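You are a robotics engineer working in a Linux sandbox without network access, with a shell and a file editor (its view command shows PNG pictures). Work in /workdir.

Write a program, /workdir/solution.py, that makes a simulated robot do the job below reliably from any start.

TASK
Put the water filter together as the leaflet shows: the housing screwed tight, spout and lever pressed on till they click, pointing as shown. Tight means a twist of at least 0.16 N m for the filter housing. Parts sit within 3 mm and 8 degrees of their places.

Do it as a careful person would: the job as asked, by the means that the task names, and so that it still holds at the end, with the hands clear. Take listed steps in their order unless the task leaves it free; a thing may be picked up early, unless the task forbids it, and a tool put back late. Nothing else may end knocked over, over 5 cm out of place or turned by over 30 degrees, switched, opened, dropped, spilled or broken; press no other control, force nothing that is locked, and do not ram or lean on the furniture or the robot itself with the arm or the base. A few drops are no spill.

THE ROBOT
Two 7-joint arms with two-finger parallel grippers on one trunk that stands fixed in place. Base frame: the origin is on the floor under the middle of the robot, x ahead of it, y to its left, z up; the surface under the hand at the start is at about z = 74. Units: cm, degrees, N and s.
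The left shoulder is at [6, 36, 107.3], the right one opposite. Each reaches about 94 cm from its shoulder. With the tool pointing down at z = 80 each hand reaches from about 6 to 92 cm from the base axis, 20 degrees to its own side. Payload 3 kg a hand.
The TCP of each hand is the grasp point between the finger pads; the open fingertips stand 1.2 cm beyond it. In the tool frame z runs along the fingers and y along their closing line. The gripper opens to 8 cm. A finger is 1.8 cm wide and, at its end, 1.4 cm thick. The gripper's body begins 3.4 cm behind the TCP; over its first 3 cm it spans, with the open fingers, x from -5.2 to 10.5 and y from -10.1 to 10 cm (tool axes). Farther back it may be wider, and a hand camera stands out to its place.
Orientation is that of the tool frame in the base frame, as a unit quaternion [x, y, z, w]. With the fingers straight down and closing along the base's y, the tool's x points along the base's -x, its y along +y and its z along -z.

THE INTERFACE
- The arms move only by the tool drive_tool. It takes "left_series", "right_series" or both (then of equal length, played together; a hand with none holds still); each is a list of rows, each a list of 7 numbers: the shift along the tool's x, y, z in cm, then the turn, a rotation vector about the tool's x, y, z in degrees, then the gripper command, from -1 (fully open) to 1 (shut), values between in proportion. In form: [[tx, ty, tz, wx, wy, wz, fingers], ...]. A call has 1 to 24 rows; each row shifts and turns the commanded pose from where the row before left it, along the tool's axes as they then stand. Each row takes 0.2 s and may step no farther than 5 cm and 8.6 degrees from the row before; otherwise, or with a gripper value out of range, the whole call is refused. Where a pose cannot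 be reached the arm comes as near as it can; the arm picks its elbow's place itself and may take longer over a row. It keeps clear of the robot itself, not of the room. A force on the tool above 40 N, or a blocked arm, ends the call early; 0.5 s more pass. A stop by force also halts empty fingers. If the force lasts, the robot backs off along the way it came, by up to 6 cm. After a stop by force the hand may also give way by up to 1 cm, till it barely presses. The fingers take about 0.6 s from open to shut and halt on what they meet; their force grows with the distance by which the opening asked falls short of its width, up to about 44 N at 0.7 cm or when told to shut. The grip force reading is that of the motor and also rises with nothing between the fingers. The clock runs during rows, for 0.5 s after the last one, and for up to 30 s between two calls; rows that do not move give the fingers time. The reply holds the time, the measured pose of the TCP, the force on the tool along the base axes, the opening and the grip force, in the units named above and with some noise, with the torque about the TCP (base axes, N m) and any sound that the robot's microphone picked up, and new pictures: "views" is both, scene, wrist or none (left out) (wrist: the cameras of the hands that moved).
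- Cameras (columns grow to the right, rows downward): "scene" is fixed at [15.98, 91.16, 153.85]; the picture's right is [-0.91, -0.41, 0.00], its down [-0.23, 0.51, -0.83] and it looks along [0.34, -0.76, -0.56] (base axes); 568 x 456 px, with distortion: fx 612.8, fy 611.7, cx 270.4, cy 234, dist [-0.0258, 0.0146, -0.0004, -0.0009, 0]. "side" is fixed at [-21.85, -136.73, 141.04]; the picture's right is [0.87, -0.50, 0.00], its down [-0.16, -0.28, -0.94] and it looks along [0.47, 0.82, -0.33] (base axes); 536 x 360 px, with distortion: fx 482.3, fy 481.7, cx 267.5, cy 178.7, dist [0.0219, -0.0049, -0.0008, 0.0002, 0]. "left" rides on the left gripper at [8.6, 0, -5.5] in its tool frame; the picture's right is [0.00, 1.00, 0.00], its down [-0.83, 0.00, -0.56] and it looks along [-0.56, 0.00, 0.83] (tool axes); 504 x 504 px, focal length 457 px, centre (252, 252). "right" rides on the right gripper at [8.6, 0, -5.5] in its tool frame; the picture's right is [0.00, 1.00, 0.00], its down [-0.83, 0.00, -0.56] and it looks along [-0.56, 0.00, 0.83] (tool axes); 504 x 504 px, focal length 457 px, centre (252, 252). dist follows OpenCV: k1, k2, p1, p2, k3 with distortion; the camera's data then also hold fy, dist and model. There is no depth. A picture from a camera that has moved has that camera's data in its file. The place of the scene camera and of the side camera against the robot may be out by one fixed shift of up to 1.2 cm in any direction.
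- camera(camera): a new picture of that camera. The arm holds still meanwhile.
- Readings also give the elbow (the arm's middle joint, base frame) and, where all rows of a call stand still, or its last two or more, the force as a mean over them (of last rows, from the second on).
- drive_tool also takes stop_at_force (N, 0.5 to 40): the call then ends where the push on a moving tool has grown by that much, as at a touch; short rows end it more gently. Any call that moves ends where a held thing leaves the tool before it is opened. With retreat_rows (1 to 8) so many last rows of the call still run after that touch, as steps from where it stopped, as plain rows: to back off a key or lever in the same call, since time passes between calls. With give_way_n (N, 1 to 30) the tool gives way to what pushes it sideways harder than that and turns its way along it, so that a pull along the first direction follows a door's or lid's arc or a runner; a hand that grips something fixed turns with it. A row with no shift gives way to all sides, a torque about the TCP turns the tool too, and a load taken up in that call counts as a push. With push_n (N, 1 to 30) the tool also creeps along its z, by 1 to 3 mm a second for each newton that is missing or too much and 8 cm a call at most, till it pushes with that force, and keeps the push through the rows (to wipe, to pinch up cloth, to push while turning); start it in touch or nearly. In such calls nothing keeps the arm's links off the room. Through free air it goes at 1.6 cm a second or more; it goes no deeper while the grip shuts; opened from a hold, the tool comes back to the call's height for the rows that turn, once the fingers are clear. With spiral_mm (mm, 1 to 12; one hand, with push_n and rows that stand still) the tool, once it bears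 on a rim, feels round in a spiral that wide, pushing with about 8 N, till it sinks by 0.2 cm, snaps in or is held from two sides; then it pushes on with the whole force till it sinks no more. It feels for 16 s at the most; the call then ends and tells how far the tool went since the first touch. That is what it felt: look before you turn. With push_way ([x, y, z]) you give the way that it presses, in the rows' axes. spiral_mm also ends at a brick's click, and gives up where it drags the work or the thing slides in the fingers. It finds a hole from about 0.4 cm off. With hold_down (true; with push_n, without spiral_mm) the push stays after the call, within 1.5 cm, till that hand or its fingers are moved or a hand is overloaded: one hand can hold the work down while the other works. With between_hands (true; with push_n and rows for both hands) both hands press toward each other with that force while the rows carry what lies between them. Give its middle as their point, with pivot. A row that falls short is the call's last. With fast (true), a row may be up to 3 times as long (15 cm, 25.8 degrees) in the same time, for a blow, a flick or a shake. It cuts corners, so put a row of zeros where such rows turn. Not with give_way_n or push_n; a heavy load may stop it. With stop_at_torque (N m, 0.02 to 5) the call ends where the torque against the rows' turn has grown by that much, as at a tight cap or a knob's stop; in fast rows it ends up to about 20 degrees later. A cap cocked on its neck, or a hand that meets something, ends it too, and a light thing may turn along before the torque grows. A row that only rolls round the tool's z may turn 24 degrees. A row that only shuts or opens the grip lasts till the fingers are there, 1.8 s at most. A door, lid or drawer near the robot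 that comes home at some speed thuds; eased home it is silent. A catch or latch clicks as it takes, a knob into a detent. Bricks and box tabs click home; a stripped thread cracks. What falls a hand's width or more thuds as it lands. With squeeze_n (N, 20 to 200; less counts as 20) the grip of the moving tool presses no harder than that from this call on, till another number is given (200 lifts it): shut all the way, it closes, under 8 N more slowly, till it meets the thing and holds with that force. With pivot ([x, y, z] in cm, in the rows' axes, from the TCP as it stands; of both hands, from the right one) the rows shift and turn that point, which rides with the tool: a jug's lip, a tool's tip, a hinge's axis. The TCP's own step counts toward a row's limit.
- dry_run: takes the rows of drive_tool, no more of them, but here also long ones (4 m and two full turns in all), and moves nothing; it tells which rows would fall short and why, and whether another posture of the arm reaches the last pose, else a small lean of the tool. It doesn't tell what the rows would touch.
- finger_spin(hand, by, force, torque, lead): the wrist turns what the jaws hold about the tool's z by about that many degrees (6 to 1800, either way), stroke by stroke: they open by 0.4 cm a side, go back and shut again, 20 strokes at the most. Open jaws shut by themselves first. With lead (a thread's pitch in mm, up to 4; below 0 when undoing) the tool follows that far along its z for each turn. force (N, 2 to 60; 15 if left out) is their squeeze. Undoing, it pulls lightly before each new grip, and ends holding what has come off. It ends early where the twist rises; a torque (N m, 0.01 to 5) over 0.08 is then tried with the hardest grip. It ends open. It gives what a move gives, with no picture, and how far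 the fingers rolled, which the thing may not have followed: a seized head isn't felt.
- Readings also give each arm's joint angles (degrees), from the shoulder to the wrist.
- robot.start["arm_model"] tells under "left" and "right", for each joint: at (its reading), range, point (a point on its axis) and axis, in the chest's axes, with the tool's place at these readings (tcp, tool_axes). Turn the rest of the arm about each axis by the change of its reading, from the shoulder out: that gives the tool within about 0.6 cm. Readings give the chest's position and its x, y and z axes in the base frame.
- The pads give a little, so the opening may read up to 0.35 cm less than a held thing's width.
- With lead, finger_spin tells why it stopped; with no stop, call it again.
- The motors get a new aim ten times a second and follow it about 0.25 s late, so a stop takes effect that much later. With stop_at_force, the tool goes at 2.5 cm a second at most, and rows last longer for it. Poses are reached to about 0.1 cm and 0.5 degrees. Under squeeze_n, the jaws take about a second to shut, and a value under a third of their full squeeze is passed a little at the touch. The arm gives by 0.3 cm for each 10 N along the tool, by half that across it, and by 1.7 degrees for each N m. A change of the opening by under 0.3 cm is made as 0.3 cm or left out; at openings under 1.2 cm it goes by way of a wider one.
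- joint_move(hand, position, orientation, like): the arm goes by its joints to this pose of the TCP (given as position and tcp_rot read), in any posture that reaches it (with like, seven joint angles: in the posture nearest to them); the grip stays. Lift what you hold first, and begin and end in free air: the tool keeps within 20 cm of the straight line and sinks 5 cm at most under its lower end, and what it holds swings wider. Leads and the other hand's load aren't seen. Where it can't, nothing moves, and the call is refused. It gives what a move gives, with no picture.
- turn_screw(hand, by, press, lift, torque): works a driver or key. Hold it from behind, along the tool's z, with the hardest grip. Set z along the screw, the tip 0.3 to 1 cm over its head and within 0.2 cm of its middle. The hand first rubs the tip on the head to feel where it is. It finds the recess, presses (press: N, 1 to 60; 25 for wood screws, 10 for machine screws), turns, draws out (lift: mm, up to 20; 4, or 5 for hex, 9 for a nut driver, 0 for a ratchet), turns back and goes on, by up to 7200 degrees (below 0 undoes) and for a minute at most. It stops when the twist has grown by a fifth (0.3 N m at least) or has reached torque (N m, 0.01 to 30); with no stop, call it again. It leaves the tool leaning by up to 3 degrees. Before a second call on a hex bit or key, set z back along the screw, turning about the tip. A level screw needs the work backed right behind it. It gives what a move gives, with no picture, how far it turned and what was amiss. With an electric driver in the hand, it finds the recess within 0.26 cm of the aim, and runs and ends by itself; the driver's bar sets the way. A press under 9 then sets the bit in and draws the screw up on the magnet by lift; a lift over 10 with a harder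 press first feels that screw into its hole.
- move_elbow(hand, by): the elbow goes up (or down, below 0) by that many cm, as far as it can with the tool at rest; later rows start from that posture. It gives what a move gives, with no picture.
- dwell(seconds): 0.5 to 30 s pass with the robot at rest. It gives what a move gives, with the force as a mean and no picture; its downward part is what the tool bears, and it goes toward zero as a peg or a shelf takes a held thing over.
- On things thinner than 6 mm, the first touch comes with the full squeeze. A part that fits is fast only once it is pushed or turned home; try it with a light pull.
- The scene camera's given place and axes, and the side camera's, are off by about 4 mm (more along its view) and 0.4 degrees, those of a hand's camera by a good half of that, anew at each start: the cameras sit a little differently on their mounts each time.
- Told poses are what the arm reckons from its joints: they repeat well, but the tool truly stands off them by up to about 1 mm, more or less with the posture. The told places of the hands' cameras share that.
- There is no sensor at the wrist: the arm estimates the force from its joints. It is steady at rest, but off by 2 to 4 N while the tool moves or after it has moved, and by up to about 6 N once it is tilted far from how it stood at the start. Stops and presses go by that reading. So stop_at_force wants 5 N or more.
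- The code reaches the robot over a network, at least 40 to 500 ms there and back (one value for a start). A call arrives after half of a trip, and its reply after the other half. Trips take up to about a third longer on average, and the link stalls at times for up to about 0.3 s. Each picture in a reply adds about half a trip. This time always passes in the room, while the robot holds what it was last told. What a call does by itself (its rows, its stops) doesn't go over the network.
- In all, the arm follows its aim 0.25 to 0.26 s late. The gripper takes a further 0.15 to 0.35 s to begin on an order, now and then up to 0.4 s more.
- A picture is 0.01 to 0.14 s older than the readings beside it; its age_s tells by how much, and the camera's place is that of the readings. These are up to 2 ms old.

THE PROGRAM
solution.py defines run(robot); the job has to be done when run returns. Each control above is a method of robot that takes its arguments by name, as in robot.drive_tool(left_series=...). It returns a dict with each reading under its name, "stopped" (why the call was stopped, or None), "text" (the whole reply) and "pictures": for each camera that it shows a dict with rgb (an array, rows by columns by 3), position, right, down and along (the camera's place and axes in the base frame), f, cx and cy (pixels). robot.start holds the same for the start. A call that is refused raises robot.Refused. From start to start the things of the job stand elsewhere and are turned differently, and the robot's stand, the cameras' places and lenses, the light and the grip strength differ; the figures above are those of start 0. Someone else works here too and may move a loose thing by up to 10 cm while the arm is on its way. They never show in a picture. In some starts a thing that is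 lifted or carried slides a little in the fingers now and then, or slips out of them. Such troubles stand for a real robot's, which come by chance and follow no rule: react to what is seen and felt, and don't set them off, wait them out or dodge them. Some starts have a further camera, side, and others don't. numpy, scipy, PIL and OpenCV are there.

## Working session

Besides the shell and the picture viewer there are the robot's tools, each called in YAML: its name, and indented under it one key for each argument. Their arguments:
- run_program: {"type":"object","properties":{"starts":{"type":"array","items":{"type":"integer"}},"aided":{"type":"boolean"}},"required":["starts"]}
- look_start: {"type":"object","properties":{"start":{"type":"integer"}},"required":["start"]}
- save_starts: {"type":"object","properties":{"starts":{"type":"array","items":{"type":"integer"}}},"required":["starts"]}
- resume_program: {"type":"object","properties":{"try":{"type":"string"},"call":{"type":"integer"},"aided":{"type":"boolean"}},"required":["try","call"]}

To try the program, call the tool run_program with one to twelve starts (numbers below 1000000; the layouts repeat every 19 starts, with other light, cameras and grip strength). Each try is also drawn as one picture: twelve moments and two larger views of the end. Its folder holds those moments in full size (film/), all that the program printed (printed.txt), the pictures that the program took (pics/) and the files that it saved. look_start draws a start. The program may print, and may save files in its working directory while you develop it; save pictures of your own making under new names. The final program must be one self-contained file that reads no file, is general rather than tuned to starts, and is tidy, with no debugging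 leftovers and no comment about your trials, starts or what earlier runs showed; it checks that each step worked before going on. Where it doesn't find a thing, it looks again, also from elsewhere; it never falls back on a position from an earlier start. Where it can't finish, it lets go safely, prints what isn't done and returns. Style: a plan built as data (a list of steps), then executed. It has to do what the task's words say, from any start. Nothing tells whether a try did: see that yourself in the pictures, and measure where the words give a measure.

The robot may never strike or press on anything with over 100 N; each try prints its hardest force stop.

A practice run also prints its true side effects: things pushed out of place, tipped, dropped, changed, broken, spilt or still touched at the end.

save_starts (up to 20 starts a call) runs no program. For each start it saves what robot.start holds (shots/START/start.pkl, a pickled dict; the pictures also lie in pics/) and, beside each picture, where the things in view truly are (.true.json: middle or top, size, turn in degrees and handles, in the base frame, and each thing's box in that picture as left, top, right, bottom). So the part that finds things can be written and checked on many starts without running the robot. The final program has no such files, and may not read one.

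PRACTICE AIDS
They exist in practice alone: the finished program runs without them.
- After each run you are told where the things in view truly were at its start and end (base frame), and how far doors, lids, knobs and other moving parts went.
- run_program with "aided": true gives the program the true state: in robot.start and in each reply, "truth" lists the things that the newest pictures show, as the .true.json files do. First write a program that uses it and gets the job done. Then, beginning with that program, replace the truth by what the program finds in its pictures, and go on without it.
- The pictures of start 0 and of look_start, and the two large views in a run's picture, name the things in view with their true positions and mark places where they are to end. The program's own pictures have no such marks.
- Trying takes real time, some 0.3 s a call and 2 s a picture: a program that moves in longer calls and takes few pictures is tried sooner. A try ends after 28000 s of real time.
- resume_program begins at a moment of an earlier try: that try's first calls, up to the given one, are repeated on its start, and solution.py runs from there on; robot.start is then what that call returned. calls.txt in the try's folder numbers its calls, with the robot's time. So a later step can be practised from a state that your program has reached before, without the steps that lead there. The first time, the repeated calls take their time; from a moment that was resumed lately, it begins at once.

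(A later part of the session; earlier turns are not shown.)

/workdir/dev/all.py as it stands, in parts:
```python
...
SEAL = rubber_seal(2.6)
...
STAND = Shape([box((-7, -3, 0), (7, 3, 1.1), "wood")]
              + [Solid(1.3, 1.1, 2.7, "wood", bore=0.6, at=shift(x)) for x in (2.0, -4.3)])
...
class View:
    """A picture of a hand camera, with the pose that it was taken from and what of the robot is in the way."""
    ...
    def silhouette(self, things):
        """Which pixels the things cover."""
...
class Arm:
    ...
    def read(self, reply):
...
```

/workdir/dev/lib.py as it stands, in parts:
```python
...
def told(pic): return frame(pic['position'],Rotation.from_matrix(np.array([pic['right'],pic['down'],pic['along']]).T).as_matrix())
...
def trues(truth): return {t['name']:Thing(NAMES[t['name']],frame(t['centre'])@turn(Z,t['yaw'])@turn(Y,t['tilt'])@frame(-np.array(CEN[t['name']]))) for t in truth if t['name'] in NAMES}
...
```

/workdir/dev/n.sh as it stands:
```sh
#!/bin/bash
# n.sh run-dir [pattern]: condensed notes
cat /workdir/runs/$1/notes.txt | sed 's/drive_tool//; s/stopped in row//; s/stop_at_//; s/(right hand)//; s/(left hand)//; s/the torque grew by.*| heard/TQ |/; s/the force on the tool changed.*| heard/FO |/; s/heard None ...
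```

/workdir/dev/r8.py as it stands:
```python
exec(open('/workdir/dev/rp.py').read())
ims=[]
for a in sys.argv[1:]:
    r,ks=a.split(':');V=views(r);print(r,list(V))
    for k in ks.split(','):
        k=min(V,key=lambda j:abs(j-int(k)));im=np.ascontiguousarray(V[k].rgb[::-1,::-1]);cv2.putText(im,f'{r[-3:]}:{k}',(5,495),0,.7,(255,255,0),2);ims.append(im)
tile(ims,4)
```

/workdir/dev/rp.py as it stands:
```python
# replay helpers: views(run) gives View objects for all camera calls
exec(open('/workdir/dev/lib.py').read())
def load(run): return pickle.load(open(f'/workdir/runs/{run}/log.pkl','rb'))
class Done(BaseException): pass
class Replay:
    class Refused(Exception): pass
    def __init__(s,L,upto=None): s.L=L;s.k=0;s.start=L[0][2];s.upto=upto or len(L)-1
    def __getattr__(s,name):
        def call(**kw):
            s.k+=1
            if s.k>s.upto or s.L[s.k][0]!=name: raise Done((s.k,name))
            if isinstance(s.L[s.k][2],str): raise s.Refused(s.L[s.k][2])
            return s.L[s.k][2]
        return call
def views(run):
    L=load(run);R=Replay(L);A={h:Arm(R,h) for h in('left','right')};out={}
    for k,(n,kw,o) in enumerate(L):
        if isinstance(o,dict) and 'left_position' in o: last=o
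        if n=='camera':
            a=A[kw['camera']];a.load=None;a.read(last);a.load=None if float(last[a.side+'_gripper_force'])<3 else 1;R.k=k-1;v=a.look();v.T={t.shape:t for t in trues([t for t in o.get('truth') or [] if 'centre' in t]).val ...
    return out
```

run_program:
  starts: [88,89,90,91]
  aided: true

```text
start 88: the program ran to its end; ended at 699 s after 335 calls; force stops 0; side effects: none; picture: runs/035_start88/film.png
truly, at the start (base frame, cm): water filter base middle [57.4, 2.3, 76.9], turned 2.0 degrees; rubber seal middle [46.8, 13.2, 74.6], turned 84.0 degrees; carbon cartridge middle [43.6, -3.3, 77.6], turned -126.0 degrees; pleated sleeve middle [53.7, 25.6, 78.2], turned -68.0 degrees; cartridge stopper middle [39.5, 3.9, 75.4], turned 90.0 degrees; filter housing middle [61.4, -16.0, 77.6], turned -112.0 degrees; filter spout middle [39.0, -26.4, 81.1], turned -121.0 degrees; filter lever middle [42.1, 6.0, 74.9], turned -125.0 degrees; upper tier middle [57.5, -40.0, 75.6], turned -180.0 degrees; leaflet middle [82.0, -6.8, 87.3], turned -83.0 degrees; spout stand middle [41.4, -22.4, 75.3], turned -121.0 degrees; inner lid middle [57.5, -49.5, 74.9], turned -180.0 degrees; divider middle [41.5, -42.9, 77.0], turned -180.0 degrees; divider middle [41.5, -47.1, 77.0], turned -180.0 degrees; divider rack middle [41.5, -45.0, 75.1], turned -90.0 degrees; sesame brittle packet middle [48.5, 41.8, 75.3], turned -2.0 degrees
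truly, at the end (base frame, cm): water filter base middle [57.3, 2.3, 76.9], turned 2.0 degrees; rubber seal middle [54.1, 1.3, 77.2], turned 86.0 degrees; carbon cartridge middle [54.1, 1.3, 81.4], turned -122.0 degrees; pleated sleeve middle [54.1, 1.3, 80.8], turned -65.0 degrees; cartridge stopper middle [54.0, 1.3, 85.5], turned 96.0 degrees; filter housing middle [54.0, 1.3, 83.1], turned -163.0 degrees; filter spout middle [36.4, -27.6, 75.4], turned -53.0 degrees; filter lever middle [42.7, 5.7, 74.9], turned -122.0 degrees; divider middle [41.5, -47.1, 77.0], turned -180.0 degrees; divider middle [41.5, -42.9, 77.0], turned -180.0 degrees; divider rack middle [41.5, -45.0, 75.1], turned -90.0 degrees; teal mailer right inner wall middle [43.5, 51.9, 74.1], turned to 0.0 degrees (shut 90.0, open 0.0); teal mailer right wall top middle [43.5, 54.8, 74.1], turned to 0.0 degrees (shut 90.0, open 0.0); teal mailer right front ear middle [35.6, 58.4, 74.1], turned to -0.0 degrees (shut 90.0, open 0.0); teal mailer right outer wall middle [43.5, 57.8, 74.1], turned to -0.0 degrees (shut 90.0, open 0.0); sesame brittle packet middle [48.5, 41.8, 75.3], turned -2.0 degrees
truly, parts that move: teal mailer right inner wall turns from 90 (shut) to 0 (open) degrees: 0 at the start, 0 to 0 on the way, 0 at the end; teal mailer right wall top turns from 90 (shut) to 0 (open) degrees: 0 at the start, 0 to 0 on the way, 0 at the end; teal mailer right front ear turns from 90 (shut) to 0 (open) degrees: -0 at the start, -0 to -0 on the way, -0 at the end; teal mailer right outer wall turns from 90 (shut) to 0 (open) degrees: -0 at the start, -0 to -0 on the way, -0 at the end; teal mailer right back ear turns from 90 (shut) to 0 (open) degrees: 0 at the start, 0 to 0 on the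 way, 0 at the end; teal mailer front wall turns from 90 (shut) to 0 (open) degrees: 0 at the start, 0 to 0 on the way, 0 at the end
Not done: press the spout on till it clicks: the left arm fell short: it found no way there; nothing moved
Not done: press the lever on till it clicks

start 89: the program ran to its end; ended at 971 s after 445 calls; force stops 0; side effects: wf spout on the floor; picture: runs/035_start89/film.png
truly, at the start (base frame, cm): water filter base middle [55.9, 1.2, 76.9], turned 86.0 degrees; rubber seal middle [38.4, 20.8, 74.6], turned 90.0 degrees; carbon cartridge middle [47.4, 28.8, 77.6], turned -58.0 degrees; pleated sleeve middle [61.3, 22.1, 78.2], turned -64.0 degrees; cartridge stopper middle [50.0, 14.8, 75.3], turned -65.0 degrees; filter housing middle [64.1, -19.8, 77.6], turned -93.0 degrees; filter spout middle [35.2, -9.1, 81.1], turned -112.0 degrees; filter lever middle [45.3, 14.9, 74.9], turned 43.0 degrees; spout stand middle [36.9, -4.8, 75.3], turned -112.0 degrees; sesame brittle packet middle [48.5, 46.8, 75.3], turned -2.0 degrees; upper tier middle [57.5, -35.0, 75.6], turned -180.0 degrees; divider middle [41.5, -37.9, 77.0], turned -180.0 degrees; leaflet middle [82.4, 2.7, 87.3], turned -91.0 degrees
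truly, at the end (base frame, cm): water filter base middle [55.9, 1.2, 76.9], turned 85.0 degrees; rubber seal middle [56.6, -2.2, 77.2], turned 85.0 degrees; carbon cartridge middle [56.6, -2.1, 81.4], turned -63.0 degrees; pleated sleeve middle [56.6, -2.2, 80.8], turned -70.0 degrees; cartridge stopper middle [56.6, -2.2, 85.5], turned -70.0 degrees; filter housing middle [56.5, -2.2, 83.1], turned -15.0 degrees; filter spout middle [6.2, -39.2, 0.8], turned -107.0 degrees; filter lever middle [45.3, 14.9, 74.9], turned 43.0 degrees; divider middle [41.5, -42.1, 77.0], turned -180.0 degrees; divider middle [41.5, -37.9, 77.0], turned -180.0 degrees; omelette cup middle [42.5, -64.5, 76.1], turned -99.0 degrees; teal mailer right inner wall middle [43.5, 56.9, 74.1], turned to 0.0 degrees (shut 90.0, open 0.0); sesame brittle packet middle [48.5, 46.8, 75.3], turned -2.0 degrees; divider rack middle [41.5, -40.0, 75.1], turned -90.0 degrees; teal mailer right outer wall middle [43.5, 62.8, 74.1], turned to -0.0 degrees (shut 90.0, open 0.0); rice tier middle [54.5, -60.0, 76.1], turned -90.0 degrees
truly, parts that move: teal mailer right inner wall turns from 90 (shut) to 0 (open) degrees: 0 at the start, 0 to 0 on the way, 0 at the end; teal mailer right wall top turns from 90 (shut) to 0 (open) degrees: 0 at the start, 0 to 0 on the way, 0 at the end; teal mailer right front ear turns from 90 (shut) to 0 (open) degrees: -0 at the start, -0 to -0 on the way, -0 at the end; teal mailer right outer wall turns from 90 (shut) to 0 (open) degrees: -0 at the start, -0 to -0 on the way, -0 at the end; teal mailer right back ear turns from 90 (shut) to 0 (open) degrees: 0 at the start, 0 to 0 on the way, 0 at the end; teal mailer front wall turns from 90 (shut) to 0 (open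) degrees: 0 at the start, 0 to 0 on the way, 0 at the end
Not done: press the spout on till it clicks: the spout is not to be seen
Not done: press the lever on till it clicks

start 90: the program ran to its end; ended at 660 s after 326 calls; force stops 0; side effects: none; picture: runs/035_start90/film.png
truly, at the start (base frame, cm): water filter base middle [52.4, -8.3, 76.9], turned -97.0 degrees; rubber seal middle [36.7, -4.8, 74.6], turned -56.0 degrees; carbon cartridge middle [28.9, 13.9, 77.6], turned 35.0 degrees; pleated sleeve middle [41.7, 6.9, 78.2], turned -107.0 degrees; cartridge stopper middle [33.6, 3.6, 75.3], turned -24.0 degrees; filter housing middle [48.0, -30.0, 77.6], turned -88.0 degrees; filter spout middle [32.3, -32.6, 81.1], turned -105.0 degrees; filter lever middle [59.3, 4.9, 74.9], turned -46.0 degrees; spout stand middle [33.5, -28.1, 75.3], turned -105.0 degrees; sesame brittle packet middle [43.5, 31.8, 75.3], turned -2.0 degrees; leaflet middle [75.5, -5.3, 87.3], turned -83.0 degrees; upper tier middle [52.5, -50.0, 75.6], turned -180.0 degrees; divider middle [36.5, -52.9, 77.0], turned -180.0 degrees; divider middle [36.5, -57.1, 77.0], turned -180.0 degrees; divider rack middle [36.5, -55.0, 75.1], turned -90.0 degrees
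truly, at the end (base frame, cm): water filter base middle [51.5, -7.8, 76.9], turned -107.0 degrees; rubber seal middle [51.6, -4.3, 77.2], turned -55.0 degrees; carbon cartridge middle [51.6, -4.4, 81.4], turned 22.0 degrees; pleated sleeve middle [51.6, -4.4, 80.8], turned -124.0 degrees; cartridge stopper middle [51.6, -4.4, 85.5], turned -41.0 degrees; filter housing middle [51.6, -4.3, 83.1], turned -152.0 degrees; filter spout middle [61.8, -5.7, 74.8], turned 16.0 degrees; filter lever middle [59.3, 4.9, 74.9], turned -46.0 degrees; divider middle [36.5, -52.9, 77.0], turned -180.0 degrees; divider middle [36.5, -57.1, 77.0], turned -180.0 degrees; divider rack middle [36.5, -55.0, 75.1], turned -90.0 degrees; teal mailer right outer wall middle [38.5, 47.8, 74.1], turned to -0.0 degrees (shut 90.0, open 0.0); teal mailer middle [38.5, 59.0, 74.1], turned -90.0 degrees; teal mailer right wall top middle [38.5, 44.8, 74.1], turned to 0.0 degrees (shut 90.0, open 0.0); teal mailer right front ear middle [30.6, 48.4, 74.1], turned to -0.0 degrees (shut 90.0, open 0.0); teal mailer right back ear middle [46.4, 48.4, 74.1], turned to 0.0 degrees (shut 90.0, open 0.0)
truly, parts that move: teal mailer right inner wall turns from 90 (shut) to 0 (open) degrees: 0 at the start, 0 to 0 on the way, 0 at the end; teal mailer right outer wall turns from 90 (shut) to 0 (open) degrees: -0 at the start, -0 to -0 on the way, -0 at the end; teal mailer right front ear turns from 90 (shut) to 0 (open) degrees: -0 at the start, -0 to -0 on the way, -0 at the end; teal mailer right back ear turns from 90 (shut) to 0 (open) degrees: 0 at the start, 0 to 0 on the way, 0 at the end; teal mailer front wall turns from 90 (shut) to 0 (open) degrees: 0 at the start, 0 to 0 on the way, 0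 at the end; teal mailer back wall turns from 90 (shut) to 0 (open) degrees: -0 at the start, -0 to -0 on the way, -0 at the end; teal mailer right lid wing turns from 90 (shut) to 0 (open) degrees: 0 at the start, 0 to 0 on the way, 0 at the end; teal mailer right wall top turns from 90 (shut) to 0 (open) degrees: 0 at the start, 0 to 0 on the way, 0 at the end
Not done: press the spout on till it clicks: no hand can bring the spout to its seat
Not done: press the lever on till it clicks

start 91: the program ran to its end; ended at 521 s after 278 calls; force stops 0; side effects: none; picture: runs/035_start91/film.png
truly, at the start (base frame, cm): water filter base middle [63.6, -2.1, 76.9], turned 180.0 degrees; rubber seal middle [37.5, -8.7, 74.6], turned -179.0 degrees; carbon cartridge middle [55.1, 15.2, 77.6], turned -57.0 degrees; pleated sleeve middle [70.4, 21.3, 78.2], turned 84.0 degrees; cartridge stopper middle [48.3, -25.4, 75.3], turned 36.0 degrees; filter housing middle [41.2, 8.8, 77.6], turned 135.0 degrees; filter spout middle [48.9, -12.0, 81.1], turned -98.0 degrees; filter lever middle [56.5, 27.9, 74.9], turned 101.0 degrees; divider middle [46.5, -37.9, 77.0], turned -180.0 degrees; divider middle [46.5, -42.1, 77.0], turned -180.0 degrees; upper tier middle [62.5, -35.0, 75.6], turned -180.0 degrees; divider rack middle [46.5, -40.0, 75.1], turned -90.0 degrees; inner lid middle [62.5, -44.5, 74.9], turned -180.0 degrees; spout stand middle [49.6, -7.4, 75.3], turned -98.0 degrees; sesame brittle packet middle [53.5, 46.8, 75.3], turned -2.0 degrees; leaflet middle [89.0, 5.4, 87.3], turned -98.0 degrees
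truly, at the end (base frame, cm): water filter base middle [63.6, -1.9, 76.9], turned 178.0 degrees; rubber seal middle [67.0, -1.1, 77.2], turned -179.0 degrees; carbon cartridge middle [66.9, -1.1, 81.4], turned -59.0 degrees; pleated sleeve middle [66.9, -1.2, 80.8], turned 82.0 degrees; cartridge stopper middle [67.0, -1.1, 85.5], turned 34.0 degrees; filter housing middle [67.0, -1.1, 83.1], turned 164.0 degrees; filter spout middle [56.0, -2.6, 83.0], turned 179.0 degrees; filter lever middle [59.3, 2.8, 78.0], turned 179.0 degrees; divider middle [46.5, -42.1, 77.0], turned -180.0 degrees; divider middle [46.5, -37.9, 77.0], turned -180.0 degrees; omelette cup middle [47.5, -64.5, 76.1], turned -99.0 degrees; teal mailer right inner wall middle [48.5, 56.9, 74.1], turned to 0.0 degrees (shut 90.0, open 0.0); teal mailer right front ear middle [40.6, 63.4, 74.1], turned to -0.0 degrees (shut 90.0, open 0.0); teal mailer right wall top middle [48.5, 59.8, 74.1], turned to 0.0 degrees (shut 90.0, open 0.0); divider rack middle [46.5, -40.0, 75.1], turned -90.0 degrees; sesame brittle packet middle [53.5, 46.8, 75.3], turned -2.0 degrees
truly, parts that move: teal mailer right inner wall turns from 90 (shut) to 0 (open) degrees: 0 at the start, 0 to 0 on the way, 0 at the end; teal mailer right front ear turns from 90 (shut) to 0 (open) degrees: -0 at the start, -0 to -0 on the way, -0 at the end; teal mailer right wall top turns from 90 (shut) to 0 (open) degrees: 0 at the start, 0 to 0 on the way, 0 at the end; teal mailer right outer wall turns from 90 (shut) to 0 (open) degrees: -0 at the start, -0 to -0 on the way, -0 at the end; teal mailer right back ear turns from 90 (shut) to 0 (open) degrees: 0 at the start, 0 to 0 on the way, 0 at the end; teal mailer front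 wall turns from 90 (shut) to 0 (open) degrees: 0 at the start, 0 to 0 on the way, 0 at the end
```

```bash
cd /workdir/dev && for s in 88 89 90 91; do echo == $s; ./n.sh 035_start$s . 400 | sed -n '1,/FORCED/p' | grep -E 'TROUBLE|SLID|MOVED' | cut -c1-140; ./n.sh 035_start$s . 400 | sed -n '/FORCED/,$p' | grep -E 'TAKE|TROUBLE|FORCED|MOVED|SLID|SET_|note spout|load spout|\*|REFUSED' | cut -c1-150 | head -26; done
```

```text
== 88
 21   55.9 TROUBLE in take the seal is not where it was
 47  102.4 TROUBLE in take the seal is not where it was
 73  147.9 TROUBLE in take the seal is not where it was
100  195.8 TROUBLE in take the seal is not where it was
127  242.6 TROUBLE in take the seal is not where it was
218  395.3   MOVED cartridge stopper [0.3 0.1 0. ] to [39.8, 4.0, 75.4] tilt 9 dyaw 0.0 hand 1
220  398.0   SLID stopper [ 0.66 -0.05  0.02] tilt 1 z 77.5 w 1.68
319  605.3 FORCED DROP
319  605.3   SLID spout [-3.29 -2.58 17.66] tilt 100 z 75.4 w 0.0
319  605.3 TROUBLE in seat a part slipped out of the left hand
326  620.2   note spout [ 36.45 -27.72  75.33] h-51.9 l102.9 ERR [ 0.05 -0.12 -0.07] Y -53.0 tilt 100 sup 0.55 score 0.77
326  620.2 TAKE spout left tilt 55 worth 2.0
328  639.0 REFUSED joint_move it found no way there; nothing moved
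328  639.0 TROUBLE in take the left arm fell short: it found no way there; nothing moved
328  639.0 TAKE spout left tilt 55 worth 1.0
329  639.0 REFUSED joint_move it found no way there; nothing moved
329  639.0 TROUBLE in take the left arm fell short: it found no way there; nothing moved
329  639.0 TAKE spout left tilt 55 worth 0.0
330  639.0 REFUSED joint_move it found no way there; nothing moved
330  639.0 TROUBLE in take the left arm fell short: it found no way there; nothing moved
330  639.0 TAKE spout left tilt 55 worth -1.0
331  639.0 REFUSED joint_move it found no way there; nothing moved
331  639.0 TROUBLE in take the left arm fell short: it found no way there; nothing moved
331  639.0 TAKE spout left tilt 55 worth -2.0
332  639.0 REFUSED joint_move it found no way there; nothing moved
332  639.0 TROUBLE in take the left arm fell short: it found no way there; nothing moved
332  639.0 TAKE spout left tilt 55 worth -3.0
333  639.0 REFUSED joint_move it found no way there; nothing moved
333  639.0 TROUBLE in take the left arm fell short: it found no way there; nothing moved
333  639.0 TAKE spout left tilt 55 worth -4.0
334  639.0 REFUSED joint_move it found no way there; nothing moved
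334  639.0 TROUBLE in take the left arm fell short: it found no way there; nothing moved
334  639.0 TROUBLE in do the left arm fell short: it found no way there; nothing moved
== 89
100  199.0   MOVED filter housing [-3.   1.2  0. ] to [61.1, -18.6, 77.6] tilt 90 dyaw 123.0 hand 11
101  200.4   MOVED filter housing [-2.9  2.6  0. ] to [58.2, -16.0, 77.6] tilt 90 dyaw 59.0 hand 14
102  200.4 TROUBLE in take the housing is not where it was
188  373.8 FORCED DROP
188  373.8   SLID spout [-43.18  11.95  84.12] tilt 95 z 2.5 w 0.0
188  373.8 TROUBLE in seat a part slipped out of the right hand
189  379.5   MOVED filter spout [ 0.  -1.1 -1.7] to [6.2, -39.2, 0.8] tilt 93 dyaw 3.0 hand 101
227  455.1 TROUBLE in look_for the spout is not to be seen
263  538.3 TROUBLE in look_for the spout is not to be seen
299  620.6 TROUBLE in look_for the spout is not to be seen
335  705.2 TROUBLE in look_for the spout is not to be seen
371  792.4 TROUBLE in look_for the spout is not to be seen
407  871.2 TROUBLE in look_for the spout is not to be seen
443  954.1 TROUBLE in look_for the spout is not to be seen
443  954.1 TROUBLE in do the spout is not to be seen
== 90
 31   60.5   SLID seal [ 0.1   0.07 -0.23] tilt 2 z 78.6 w 2.54
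181  327.8 FORCED DROP
181  327.8   SLID spout [-0.61  0.42 11.77] tilt 94 z 75.2 w 0.0
181  327.8 TROUBLE in seat a part slipped out of the left hand
189  341.3   note spout [ 39.34 -27.25  75.14] h174.4 l94.9 ERR [ 0.34  0.15 -0.06] Y 179.0 tilt 94 sup 0.63 score 1.28
189  341.3 TAKE spout left tilt 90 worth 3.3
197  369.9   note spout [ 39.14 -27.26  75.15] h177.7 l94.8 ERR [ 0.14  0.14 -0.05] Y 179.0 tilt 94 sup 0.26 score 0.55
199  371.1   load spout [ 39.09 -27.74  76.68] h179.7 l97.7 ERR [ 0.09 -0.34 -0.72] Y 177.0 tilt 94 sup 1.14 w 0.79 inhand [ 3.83 -0.01  1.47]
199  371.1 SET_DOWN
201  378.2   load spout [ 45.8  -30.67  76.97] h-179.7 l90.0 ERR [ 0.3  -0.47 -0.63] Y 178.0 tilt 87 sup 1.04 w 0.79 inhand [ 3.82 -0.02  1.45]
203  382.7   note spout [ 45.82 -30.73  74.95] h180.0 l90.0 ERR [ 0.32 -0.53 -2.65] Y 178.0 tilt 87 sup 0.19 score 0.47
206  386.7 TAKE spout right tilt 62 worth 2.3
215  415.6   note spout [ 45.66 -30.31  74.95] h176.5 l90.0 ERR [ 0.06 -0.11  0.15] Y 177.0 tilt 93 sup 0.28 score 0.54
216  416.8   SLID spout [-0.09 -0.05  0.31] tilt 93 z 76.9 w 0.82
217  416.8   load spout [ 45.64 -30.17  76.59] h177.5 l90.1 ERR [ 0.04  0.03 -0.31] Y 177.0 tilt 93 sup 1.19 w 0.82 inhand [ 6.04 -0.13  4.74]
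217  416.8 SET_DOWN
220  440.4   load spout [ 53.13 -11.72  86.89] h31.9 l0.6 ERR [-0.07  0.28 -0.11] Y 33.0 tilt 3 sup 0.92 w 0.82 inhand [ 6.03 -0.05  4.74]
223  443.6   load spout [ 53.2  -11.86  85.04] h33.8 l0.2 ERR [-0.1   0.24 -0.16] Y 34.0 tilt 3 sup 0.83 w 0.82 inhand [ 6.04 -0.05  4.73]
225  446.6    *  {'force': 6} |  6 : FO  z 86.02 F [-1.6, 2.1, 1.9] T [-0.27, -0.06, -0.15] w 0.82 j7 -113.3 base [51.5, -7.8] -107.0 spout [ 3.7  3.8
226  448.2    *  {'force': 12} |  4 : FO  z 86.02 F [-1.6, 0.6, 1.1] T [-0.02, 0.01, -0.18] w 0.82 j7 -113.3 base [51.5, -7.8] -107.0 spout [ 3.7  3.9
227  465.3   SLID spout [-0.48  0.16  0.75] tilt 3 z 84.3 w 0.79
227  465.3    *  {'push_n': 8, 'spiral_mm': 3}  |  z 85.83 F [-5.8, 0.6, 10.2] T [0.06, 0.11, -0.28] w 0.79 j7 -113.0 base [51.5, -7.8] -107.0 spout [
227  465.3 TROUBLE in set_down the spout does not go down to its seat
228  466.5 SET_DOWN
230  469.7   load spout [ 53.13 -11.86  86.8 ] h33.3 l4.0 ERR [ 0.43 -0.36 -0.1 ] Y 53.0 tilt 2 sup 0.94 w 0.79 inhand [5.98 0.11 4.44]
233  472.9   load spout [ 53.15 -11.95  85.03] h33.0 l0.2 ERR [ 0.45 -0.35 -0.17] Y 52.0 tilt 2 sup 0.86 w 0.79 inhand [6.   0.12 4.42]
235  474.6   load spout [ 53.15 -11.81  85.06] h33.0 l0.5 ERR [ 0.45 -0.31 -0.14] Y 52.0 tilt 2 sup 0.85 w 0.79 inhand [6.   0.09 4.43]
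== 91
 33   68.2   SLID seal [ 0.04  0.   -0.25] tilt 5 z 80.2 w 2.39
183  347.6 FORCED DROP
183  347.6   SLID spout [ -5.62 -10.3   12.14] tilt 93 z 74.8 w 0.0
183  347.6 TROUBLE in seat a part slipped out of the left hand
191  362.4   note spout [ 38.74 -10.82  74.69] h164.8 l95.2 ERR [ 0.14  0.08 -0.11] Y 165.0 tilt 93 sup 0.67 score 1.40
191  362.4 TAKE spout right tilt 70 worth 1.6
198  388.6   note spout [ 38.63 -10.98  74.67] h164.7 l95.2 ERR [ 0.03 -0.08 -0.13] Y 165.0 tilt 93 sup 0.25 score 0.35
200  389.8   load spout [ 38.72 -10.81  77.03] h162.7 l94.4 ERR [0.12 0.09 0.03] Y 165.0 tilt 93 sup 1.08 w 0.82 inhand [-6.58 -0.24  3.57]
200  389.8 SET_DOWN
203  405.9   load spout [56.54 -4.11 86.84] h-141.1 l2.4 ERR [-0.06  0.09 -0.16] Y -141.0 tilt 2 sup 1.47 w 0.82 inhand [-6.69  0.07  3.6 ]
206  409.4   load spout [56.53 -4.22 85.09] h-141.8 l0.5 ERR [-0.07  0.08 -0.21] Y -142.0 tilt 0 sup 1.51 w 0.82 inhand [-6.71  0.09  3.58]
208  412.9    *  {'force': 6} |  6 : FO  z 85.85 F [-2.7, 0.6, -1.1] T [-0.03, -0.33, 0.13] w 0.82 j7 -37.7 base [63.7, -1.9] 178.0 spout [ 7.   3.5 1
209  415.0   note spout [56.63 -4.24 82.96] h-141.6 l0.0 ERR [ 0.03  0.06 -2.34] Y -142.0 tilt 0 sup 0.44 score 0.33
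212  419.1 TAKE spout right tilt 0 worth 4.9
220  432.7   note spout [56.53 -4.23 82.96] h-141.9 l0.0 ERR [ 0.03 -0.03 -0.24] Y -142.0 tilt 0 sup 0.54 score 0.94
221  434.8   SLID spout [ 0.1  -0.08 -0.26] tilt 0 z 85.5 w 0.88
222  434.8   load spout [56.47 -4.31 85.24] h-142.0 l0.6 ERR [-0.03 -0.11 -0.26] Y -141.0 tilt 0 sup 1.37 w 0.88 inhand [-0.1  -0.04  8.7 ]
224  438.1   load spout [56.07 -2.56 86.97] h178.4 l0.4 ERR [-0.03  0.04 -0.23] Y 179.0 tilt 0 sup 1.18 w 0.88 inhand [-0.11 -0.06  8.7 ]
227  441.6   load spout [56.22 -2.64 85.29] h177.9 l0.5 ERR [ 0.12  0.06 -0.01] Y 179.0 tilt 1 sup 1.22 w 0.88 inhand [ 0.02 -0.02  8.48]
229  443.2   load spout [56.07 -2.6  85.09] h178.4 l0.2 ERR [ 0.07  0.   -0.01] Y 179.0 tilt 1 sup 1.23 w 0.88 inhand [ 0.02 -0.02  8.48]
231  446.8    *  {'force': 6} |  6 : FO  z 86.87 F [-0.8, 0.1, 0.0] T [0.14, -0.09, 0.05] w 0.88 j7 -145.1 base [63.7, -1.9] 178.0 spout [ 7.8  2.  10
232  449.0   note spout [56.06 -2.59 83.21] h178.4 l0.0 ERR [ 0.06  0.01 -1.89] Y 179.0 tilt 1 sup 0.49 score 1.08
235  451.9   note spout [56.09 -2.61 83.16] h178.2 l0.2 ERR [ 0.09 -0.01 -0.04] Y 179.0 tilt 0 sup 0.52 score 0.81
239  461.0    *  {'force': 26} |  16 : FO | snap z 85.93 F [-4.0, -2.4, 0.8] T [0.23, -0.34, 0.04] w 0.88 j7 -144.4 base [63.7, -1.9] 178.0 spout [7.7
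240  461.9   note spout [56.07 -2.61 82.96] h178.3 l0.0 ERR [ 0.07 -0.01 -0.24] Y 179.0 tilt 0 sup 0.52 score 0.81
243  464.8   note spout [56.02 -2.62 82.95] h178.0 l0.2 ERR [ 0.02 -0.02 -0.05] Y 179.0 tilt 0 sup 0.52 score 0.79
243  464.8 TAKE lever left tilt 25 worth 3.7
```

```bash
cd /workdir/dev && ./n.sh 035_start88 'seal|TAKE|SURVEY|LOOK' 150 | head -42; python r8.py 035_start88:21,26,47,127,135,150,217,220 | cut -c1-400
```

```text
  0    0.0 LOOK_FOR
  0    0.0 SURVEY
 16   22.1   note seal [ 43.51 -19.03  77.17] h-0.0 l1.2 ERR [ -3.29 -32.23   2.57] Y 84.0 tilt 0 sup 0.53 score 1.26
 16   22.1 TAKE seal left tilt 0 worth 4.1
 21   55.9 TROUBLE in take the seal is not where it was
 23   58.6 LOOK_FOR
 23   58.6 LOOK_NEAR
 29   67.3 SURVEY
 43   90.1   note seal [ 43.5  -19.05  77.17] h-0.0 l1.2 ERR [ -3.3  -32.25   2.57] Y 84.0 tilt 0 sup 0.59 score 1.10
 43   90.1 TAKE seal right tilt 0 worth 4.1
 47  102.4 TROUBLE in take the seal is not where it was
 49  105.1 LOOK_FOR
 49  105.1 LOOK_NEAR
 54  111.4 SURVEY
 68  134.1   note seal [ 43.52 -19.04  77.17] h-0.0 l1.2 ERR [ -3.28 -32.24   2.57] Y 84.0 tilt 0 sup 0.59 score 1.49
 68  134.1 TAKE seal left tilt 0 worth 4.1
 73  147.9 TROUBLE in take the seal is not where it was
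 75  150.6 LOOK_FOR
 75  150.6 LOOK_NEAR
 81  159.4 SURVEY
 95  181.6   note seal [ 43.51 -19.06  77.17] h-0.1 l1.2 ERR [ -3.29 -32.26   2.57] Y 84.0 tilt 0 sup 0.58 score 1.44
 95  181.6 TAKE seal left tilt 0 worth 4.1
100  195.8 TROUBLE in take the seal is not where it was
102  198.5 LOOK_FOR
102  198.5 LOOK_NEAR
108  207.7 SURVEY
122  228.5   note seal [ 43.49 -19.05  77.17] h-0.0 l1.2 ERR [ -3.31 -32.25   2.57] Y 84.0 tilt 0 sup 0.59 score 1.31
122  228.5 TAKE seal left tilt 0 worth 4.0
127  242.6 TROUBLE in take the seal is not where it was
129  245.3 LOOK_FOR
129  245.3 LOOK_NEAR
135  254.9 SURVEY
149  275.2   note seal [47.11 13.02 74.6 ] h-0.0 l0.0 ERR [ 0.31 -0.18  0.  ] Y 84.0 tilt 0 sup 0.40 score 0.95
149  275.2 TAKE seal right tilt 0 worth 4.9
156  291.7   note seal [46.84 13.08 74.6 ] h59.9 l0.0 ERR [ 0.04 -0.12 -0.  ] Y 84.0 tilt 0 sup 0.54 score 1.37
158  293.0   load seal [46.84 13.09 76.6 ] h60.0 l1.0 ERR [ 0.04 -0.01 -0.1 ] Y 83.0 tilt 0 sup 1.49 w 2.42 inhand [0.01 0.   1.46]
160  296.7   load seal [53.98  1.27 82.6 ] h61.8 l0.2 ERR [ 0.08 -0.03 -0.1 ] Y 85.0 tilt 1 sup 1.54 w 2.42 inhand [0.   0.01 1.46]
163  300.3   load seal [54.12  1.27 80.84] h61.9 l0.3 ERR [ 0.02 -0.03 -0.06] Y 85.0 tilt 1 sup 1.53 w 2.42 inhand [0.01 0.   1.46]
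165  305.2   note seal [54.12  1.27 77.19] h2.3 l0.1 ERR [ 0.02 -0.03 -3.71] Y 85.0 tilt 1 sup 0.12 score 0.51
168  308.2   note seal [54.14  1.22 77.11] h2.2 l0.2 ERR [ 0.04 -0.08 -0.09] Y 86.0 tilt 0 sup 0.48 score 0.98
168  308.2 TAKE cartridge left tilt 0 worth 6.1
189  342.1 TAKE sleeve left tilt 0 worth 5.2
035_start88 [5, 7, 9, 12, 14, 16, 21, 27, 29, 32, 34, 36, 39, 41, 43, 47, 52, 54, 57, 59, 61, 64, 66, 68, 73, 79, 81, 84, 86, 88, 91, 93, 95, 100, 106, 108, 111, 113, 115, 118, 120, 122, 127, 133, 135, 138, 140, 142, 145, 147, 149, 153, 158, 160, 163, 168, 174, 179, 181, 184, 189, 194, 199, 201, 204, 210, 216, 221, 223, 226, 231, 236, 241, 245, 254, 259, 261, 264, 266, 268, 273, 307, 313, 318, 324
```

View /workdir/dev/m1.png

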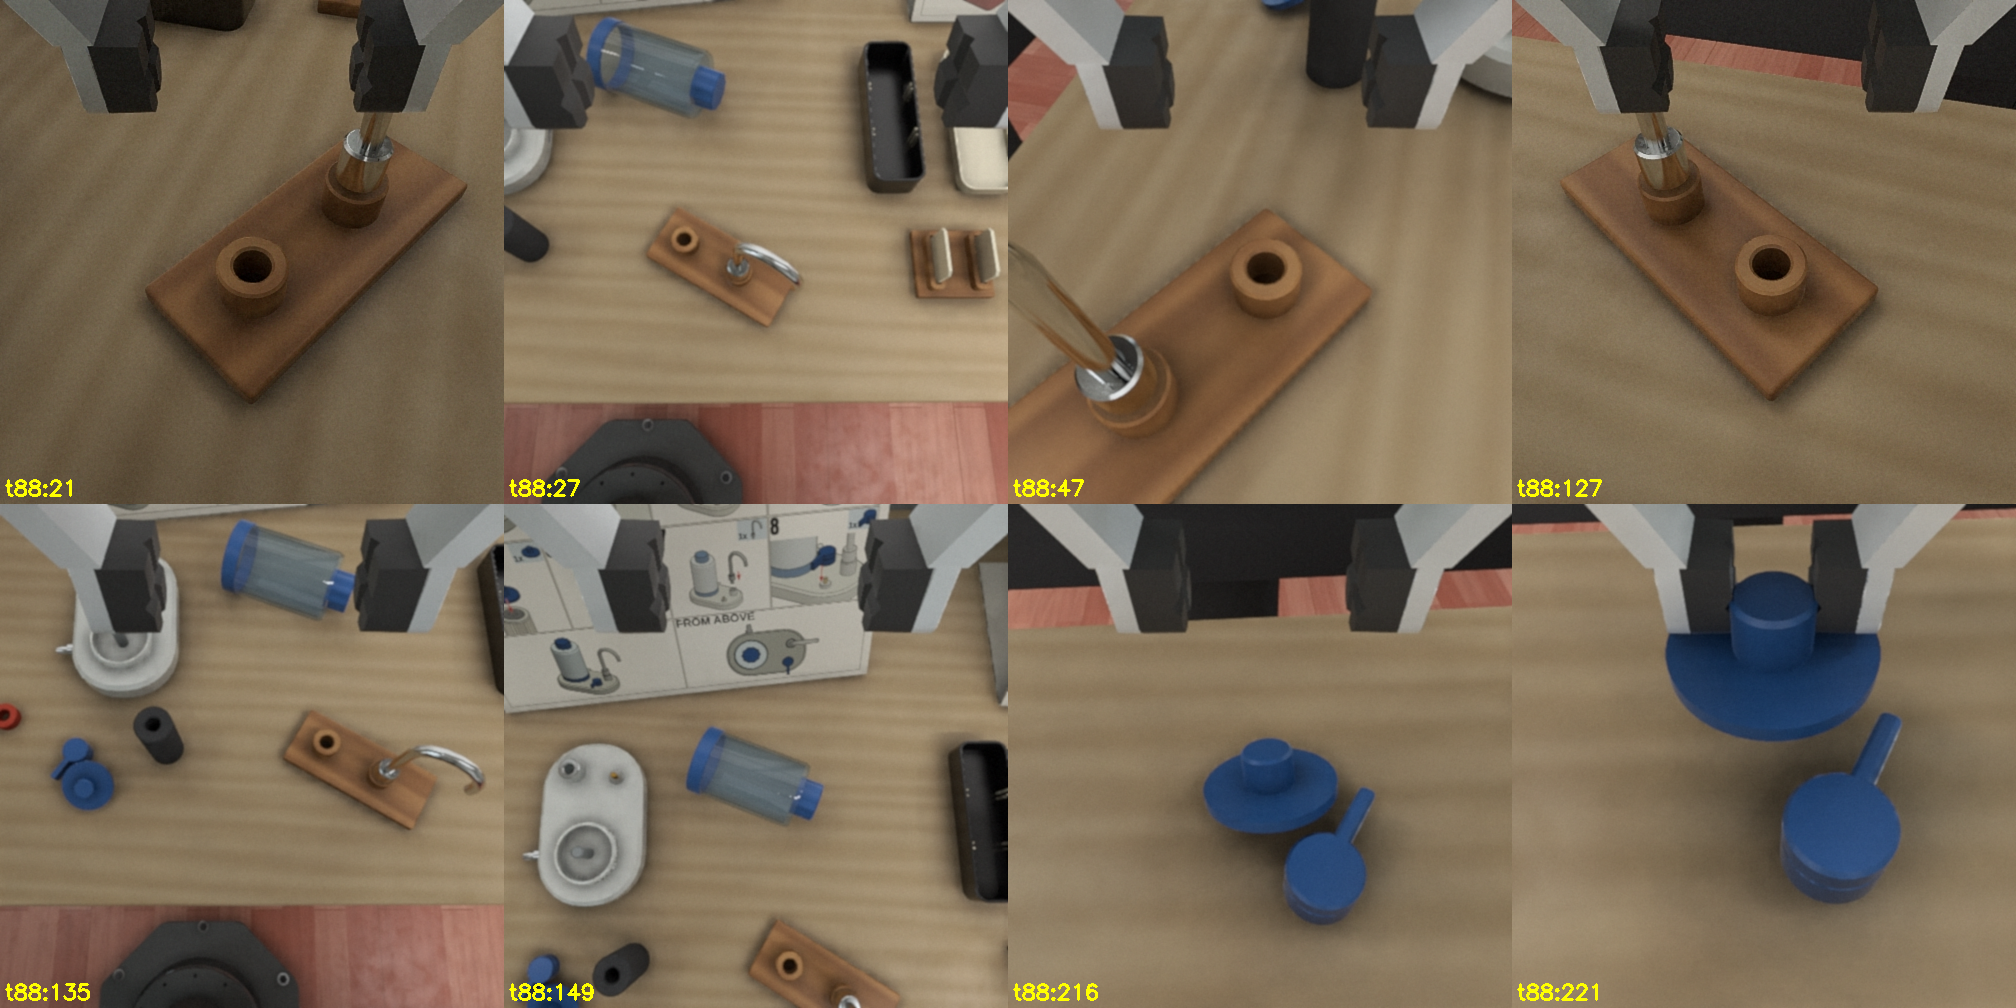

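```bash
cd /workdir/dev && cat > u1.py <<'EOF'
exec(open('/workdir/dev/rp.py').read())
def tones(v):
    tone=np.log(v.smooth+4);red,blue=tone[...,0]-tone[...,1],tone[...,2]-tone[...,1]
    wood=(red>0)&(red<.3)&(blue>-.7)&(blue<-.12)&(red<-.9*blue)
    tone-=np.median(tone[wood],axis=0) if wood.mean()>.03 else np.log([150,130,100])
    return tone[...,0]-tone[...,1],tone[...,2]-tone[...,0],tone[...,1]
for r in sorted(os.listdir('/workdir/runs')):
    if int(r[:3])<24 or not os.path.exists(f'/workdir/runs/{r}/log.pkl'): continue
    L=load(r);S=[];W=[];n=0
    for nme,kw,o in L[:60]:
        if nme!='camera' or not o.get('truth'): continue
        p=o['pictures'][kw['camera']];v=View(p,told(p),[]);T={t.shape:t for t in trues([t for t in o['truth'] if 'centre' in t]).values()};red,cold,light=tones(v)
        for sh,out in((SEAL,S),(STAND,W)):
            if sh in T:
                m=cv2.erode(v.silhouette([T[sh]]).astype(np.uint8),np.ones((3,3)))>0
                m[380:]=0
                if m.sum()>100: out.append(np.percentile(red[m],[25,50,90,98]))
    if S and W: print(r,'seal',np.min(S,0)[:2],np.median(S,0)[:2],'stand',np.max(W,0)[1:],np.median(W,0)[1:])
EOF
python u1.py 2>&1 | tail -50
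```

```text
026_start61 seal [-0.137 -0.126] [0.524 0.701] stand [0.185 0.21  0.227] [0.185 0.21  0.227]
027_start67 seal [-0.192 -0.181] [-0.022  0.631] stand [0.187 0.211 0.234] [0.185 0.209 0.231]
027_start70 seal [-0.136 -0.126] [0.281 0.661] stand [0.169 0.195 0.209] [0.169 0.195 0.209]
027_start72 seal [-0.11  -0.103] [0.423 0.693] stand [0.203 0.233 0.241] [0.187 0.211 0.232]
027_start73 seal [-0.116  0.466] [0.785 0.82 ] stand [0.185 0.213 0.26 ] [0.182 0.203 0.241]
027_start74 seal [-0.121 -0.113] [0.565 0.687] stand [0.175 0.234 0.416] [0.17  0.224 0.257]
027_start75 seal [-0.13   0.285] [0.005 0.687] stand [0.207 0.244 0.251] [0.111 0.237 0.244]
032_start62 seal [-0.136 -0.126] [0.227 0.736] stand [0.168 0.233 0.247] [0.168 0.233 0.247]
032_start68 seal [-0.129 -0.121] [0.616 0.706] stand [0.214 0.25  0.259] [0.214 0.25  0.259]
032_start69 seal [-0.167 -0.149] [0.495 0.74 ] stand [0.177 0.214 0.239] [0.177 0.214 0.239]
032_start73 seal [-0.16  -0.153] [0.451 0.681] stand [0.186 0.221 0.257] [0.178 0.208 0.232]
032_start76 seal [0.077 0.677] [0.436 0.745] stand [0.172 0.206 0.253] [0.156 0.193 0.217]
033_start79 seal [-0.149 -0.127] [-0.043  0.601] stand [0.176 0.229 0.26 ] [0.172 0.215 0.239]
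033_start80 seal [-0.159 -0.147] [0.005 0.554] stand [0.193 0.238 0.27 ] [0.15  0.228 0.245]
033_start81 seal [0.161 0.713] [0.64  0.766] stand [0.176 0.197 0.236] [0.176 0.197 0.236]
033_start82 seal [-0.151 -0.14 ] [0.495 0.672] stand [0.173 0.194 0.21 ] [0.173 0.194 0.21 ]
034_start84 seal [0.46 0.67] [0.569 0.711] stand [0.184 0.237 0.272] [0.165 0.197 0.237]
034_start85 seal [0.35  0.683] [0.506 0.707] stand [0.187 0.21  0.365] [0.171 0.202 0.282]
034_start86 seal [0.514 0.699] [0.715 0.764] stand [0.195 0.226 0.424] [0.177 0.211 0.367]
034_start87 seal [0.442 0.681] [0.533 0.69 ] stand [0.193 0.227 0.257] [0.158 0.19  0.235]
035_start88 seal [0.114 0.551] [0.233 0.687] stand [0.191 0.245 0.427] [0.185 0.212 0.252]
```

```bash
cd /workdir/dev && cat > u2.py <<'EOF'
exec(open('u1.py').read().split('for r in sorted')[0])
tests={'old':lambda r,c,l:(r>.4)&(c<-.25),'.5':lambda r,c,l:(r>.5)&(c<-.25),'lit':lambda r,c,l:(r>.4)&(c<-.25)&(r+l>-1.0),'hue':lambda r,c,l:(r>.4)&(c<-.25)&(r>-.75*c),'hue2':lambda r,c,l:(r>.4)&(c<-.25)&(r>-.9*c)}
A={SEAL:[],STAND:[]}
for r in sorted(os.listdir('/workdir/runs')):
    if int(r[:3])<26 or not os.path.exists(f'/workdir/runs/{r}/log.pkl'): continue
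    L=load(r);acc={SEAL:[],STAND:[]}
    for nme,kw,o in L[:150]:
        if nme!='camera' or not o.get('truth'): continue
        p=o['pictures'][kw['camera']];v=View(p,told(p),[]);T={t.shape:t for t in trues([t for t in o['truth'] if 'centre' in t]).values()}
        if v.eye[2]<110: continue
        t=np.dstack(tones(v))
        for sh in acc:
            if sh in T:
                m=v.silhouette([T[sh]]);x=t[m];acc[sh].append(x[tests['old'](*x.T)])
    x={k:np.vstack(a+[np.zeros((0,3))]) for k,a in acc.items()}
    print(r,*[f"{n}: {len(x[k])} "+(str(np.median(x[k],0).round(2))+' '+' '.join(f'{f(*x[k].T).mean():.2f}' for f in list(tests.values())[1:]) if len(x[k]) else '') for n,k in(('seal',SEAL),('stand',STAND))])
EOF
python u2.py 2>&1 | tail -50
```

```text
026_start61 seal: 1890 [ 0.71 -0.67 -0.73] 0.92 0.96 1.00 0.93 stand: 0 
026_start62 seal: 1478 [ 0.74 -0.71 -0.76] 0.94 0.97 1.00 0.91 stand: 0 
026_start63 seal: 1882 [ 0.7  -0.67 -0.68] 0.93 0.97 1.00 0.90 stand: 0 
027_start62 seal: 2571 [ 0.72 -0.68 -0.72] 0.93 0.99 1.00 0.95 stand: 0 
027_start67 seal: 1542 [ 0.75 -0.73 -0.79] 0.93 0.95 1.00 0.87 stand: 2 [ 0.42 -0.87 -2.  ] 0.00 0.00 0.00 0.00
027_start69 seal: 2533 [ 0.75 -0.74 -0.75] 0.95 0.95 0.99 0.87 stand: 0 
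027_start70 seal: 1039 [ 0.71 -0.67 -0.74] 0.93 1.00 1.00 0.96 stand: 0 
027_start71 seal: 1846 [ 0.72 -0.69 -0.71] 0.94 0.95 1.00 0.96 stand: 0 
027_start72 seal: 1377 [ 0.71 -0.68 -0.69] 0.93 0.98 1.00 0.98 stand: 5 [ 0.41 -1.12 -2.13] 0.00 0.00 0.00 0.00
027_start73 seal: 21475 [ 0.76 -0.72 -1.18] 0.98 0.83 1.00 1.00 stand: 2 [ 0.41 -0.75 -1.98] 0.00 0.00 0.00 0.00
027_start74 seal: 1731 [ 0.7  -0.67 -0.73] 0.93 0.96 1.00 0.88 stand: 0 
027_start75 seal: 1804 [ 0.7  -0.66 -0.83] 0.92 1.00 1.00 0.96 stand: 9 [ 0.42 -0.91 -2.2 ] 0.00 0.00 0.00 0.00
027_start76 seal: 1386 [ 0.71 -0.67 -0.77] 0.94 0.94 1.00 0.86 stand: 0 
027_start77 seal: 890 [ 0.72 -0.69 -0.63] 0.94 0.98 1.00 0.97 stand: 0 
032_start62 seal: 1491 [ 0.74 -0.71 -0.77] 0.93 0.97 1.00 0.92 stand: 0 
032_start68 seal: 1730 [ 0.71 -0.67 -0.75] 0.93 0.96 1.00 0.93 stand: 0 
032_start69 seal: 1611 [ 0.74 -0.72 -0.73] 0.94 0.95 0.99 0.87 stand: 1 [ 0.41 -0.81 -2.3 ] 0.00 0.00 0.00 0.00
032_start71 seal: 803 [ 0.72 -0.69 -0.72] 0.94 0.97 1.00 0.98 stand: 0 
032_start73 seal: 1690 [ 0.7  -0.66 -0.81] 0.94 0.97 1.00 0.99 stand: 7 [ 0.41 -0.96 -1.83] 0.00 0.00 0.00 0.00
032_start76 seal: 2369 [ 0.72 -0.68 -0.73] 0.95 0.96 1.00 0.92 stand: 1 [ 0.43 -0.74 -1.98] 0.00 0.00 0.00 0.00
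033_start78 seal: 7016 [ 0.68 -0.64 -0.89] 0.91 0.99 1.00 0.98 stand: 0 
033_start79 seal: 1421 [ 0.71 -0.67 -0.71] 0.94 0.96 1.00 0.94 stand: 0 
033_start80 seal: 1761 [ 0.73 -0.71 -0.8 ] 0.93 0.96 1.00 0.82 stand: 0 
033_start81 seal: 2680 [ 0.74 -0.73 -0.76] 0.94 0.95 1.00 0.86 stand: 14 [ 0.43 -0.86 -1.94] 0.00 0.00 0.00 0.00
033_start82 seal: 1782 [ 0.69 -0.64 -0.69] 0.95 0.96 1.00 0.96 stand: 0 
033_start83 seal: 1863 [ 0.7  -0.67 -0.79] 0.92 0.95 1.00 0.86 stand: 0 
034_start84 seal: 2696 [ 0.73 -0.7  -0.8 ] 0.94 0.96 1.00 0.85 stand: 61 [ 0.46 -0.85 -2.25] 0.18 0.00 0.03 0.00
034_start85 seal: 2563 [ 0.72 -0.7  -0.77] 0.95 0.99 1.00 0.91 stand: 0 
034_start86 seal: 2941 [ 0.75 -0.73 -0.84] 0.95 0.95 1.00 0.81 stand: 288 [ 0.45 -0.91 -2.06] 0.24 0.00 0.06 0.01
034_start87 seal: 1655 [ 0.71 -0.67 -0.75] 0.94 0.98 1.00 0.98 stand: 40 [ 0.42 -0.92 -2.18] 0.03 0.00 0.00 0.00
035_start88 seal: 9879 [ 0.73 -0.7  -0.76] 0.93 0.95 1.00 0.89 stand: 348 [ 0.46 -0.9  -2.12] 0.28 0.00 0.07 0.01
035_start89 seal: 1116 [ 0.72 -0.68 -0.71] 0.93 0.99 1.00 0.96 stand: 0 
035_start90 seal: 752 [ 0.73 -0.71 -0.7 ] 0.94 0.96 1.00 0.90 stand: 0 
035_start91 seal: 1371 [ 0.71 -0.69 -0.72] 0.95 0.98 1.00 0.90 stand: 0 
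```

```bash
cd /workdir/dev && cat > u3.py <<'EOF'
exec(open('/workdir/dev/rp.py').read())
for r in sorted(os.listdir('/workdir/runs')):
    if not os.path.exists(f'/workdir/runs/{r}/log.pkl') or int(r[:3])<15: continue
    L=load(r);seen=set()
    for k,e in enumerate(L):
        if len(e)!=3: break
        n,kw,o=e
        if isinstance(o,dict) and 'left_position' in o: last=o
        if isinstance(o,str) and str(kw) not in seen:
            seen.add(str(kw));print(r,k,n,o[:40],kw.get('hand'),np.round(kw.get('position',0),1),np.round(kw.get('orientation',0),3),np.round(kw.get('like',0)),'\n    from',last['left_position'],last['left_joint angles'],last['right_position'],last['right_joint angles'])
EOF
python u3.py; tail -12 /workdir/runs/035_start88/calls.txt | cut -c1-200
```

```text
021_start65 109 joint_move it found no way there; nothing moved left [ 59.1 -16.9 109.1] [ 0.702  0.406 -0.506  0.293] [  14.   40.   25.   77.   59.   73. -110.] 
    from [52.25, -14.8, 103.72] [52.1, 31.2, 5.0, 81.1, -34.3, 79.0, -135.9] [38.03, -52.0, 108.01] [-35.2, -34.9, 7.9, 150.3, 4.9, 64.5, -31.0]
027_start71 200 joint_move it found no way there; nothing moved left [ 62.7   4.  115. ] [ 0.     0.965  0.    -0.261] [ 20.  49.  13.  33.   7. 125.  33.] 
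    from [49.64, 42.0, 115.53] [-13.3, -5.5, 6.6, 109.9, -2.4, 99.7, -7.0] [38.03, -51.99, 107.98] [-34.9, -34.9, 7.7, 150.3, 4.8, 64.5, -30.6]
032_start69 119 joint_move it found no way there; nothing moved left [ 50.1 -21.4  99.6] [ 0.771  0.615 -0.002 -0.166] [ 50.  63.   6.  28.  -5. 108. -49.] 
    from [37.99, 51.96, 108.02] [-34.7, -35.0, 7.5, 150.5, 4.5, 64.4, -30.4] [38.07, -51.95, 108.03] [-35.0, -34.9, 7.7, 150.3, 5.1, 64.5, -31.1]
033_start82 174 joint_move it found no way there; nothing moved left [ 56.8 -25.1  98.2] [ 0.718  0.696  0.019 -0.018] [ 49.  67.   5.  24.  -7.  90. -40.] 
    from [37.98, 52.02, 107.98] [-34.7, -35.0, 7.3, 150.5, 4.7, 64.3, -30.7] [37.94, -52.02, 108.06] [-35.1, -35.0, 7.6, 150.4, 4.9, 64.5, -30.9]
035_start88 328 joint_move it found no way there; nothing moved left [ 35.6 -25.2  98.5] [ 0.863  0.302  0.387 -0.124] [ 77.  40.  -2.  77. -42.  87. -54.] 
    from [37.98, 51.99, 107.99] [-34.9, -35.0, 7.6, 150.5, 4.8, 64.3, -30.7] [37.96, -52.06, 108.03] [-35.1, -34.8, 7.7, 150.2, 4.9, 64.7, -30.7]
317 605.3 s drive_tool
318 605.5 s camera
319 608.9 s drive_tool
320 610.2 s drive_tool
321 611.5 s drive_tool
322 612.9 s drive_tool
323 616.3 s joint_move
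324 618.3 s joint_move
325 618.5 s camera
326 620.2 s joint_move
327 620.4 s camera
328 639.0 s joint_move
```

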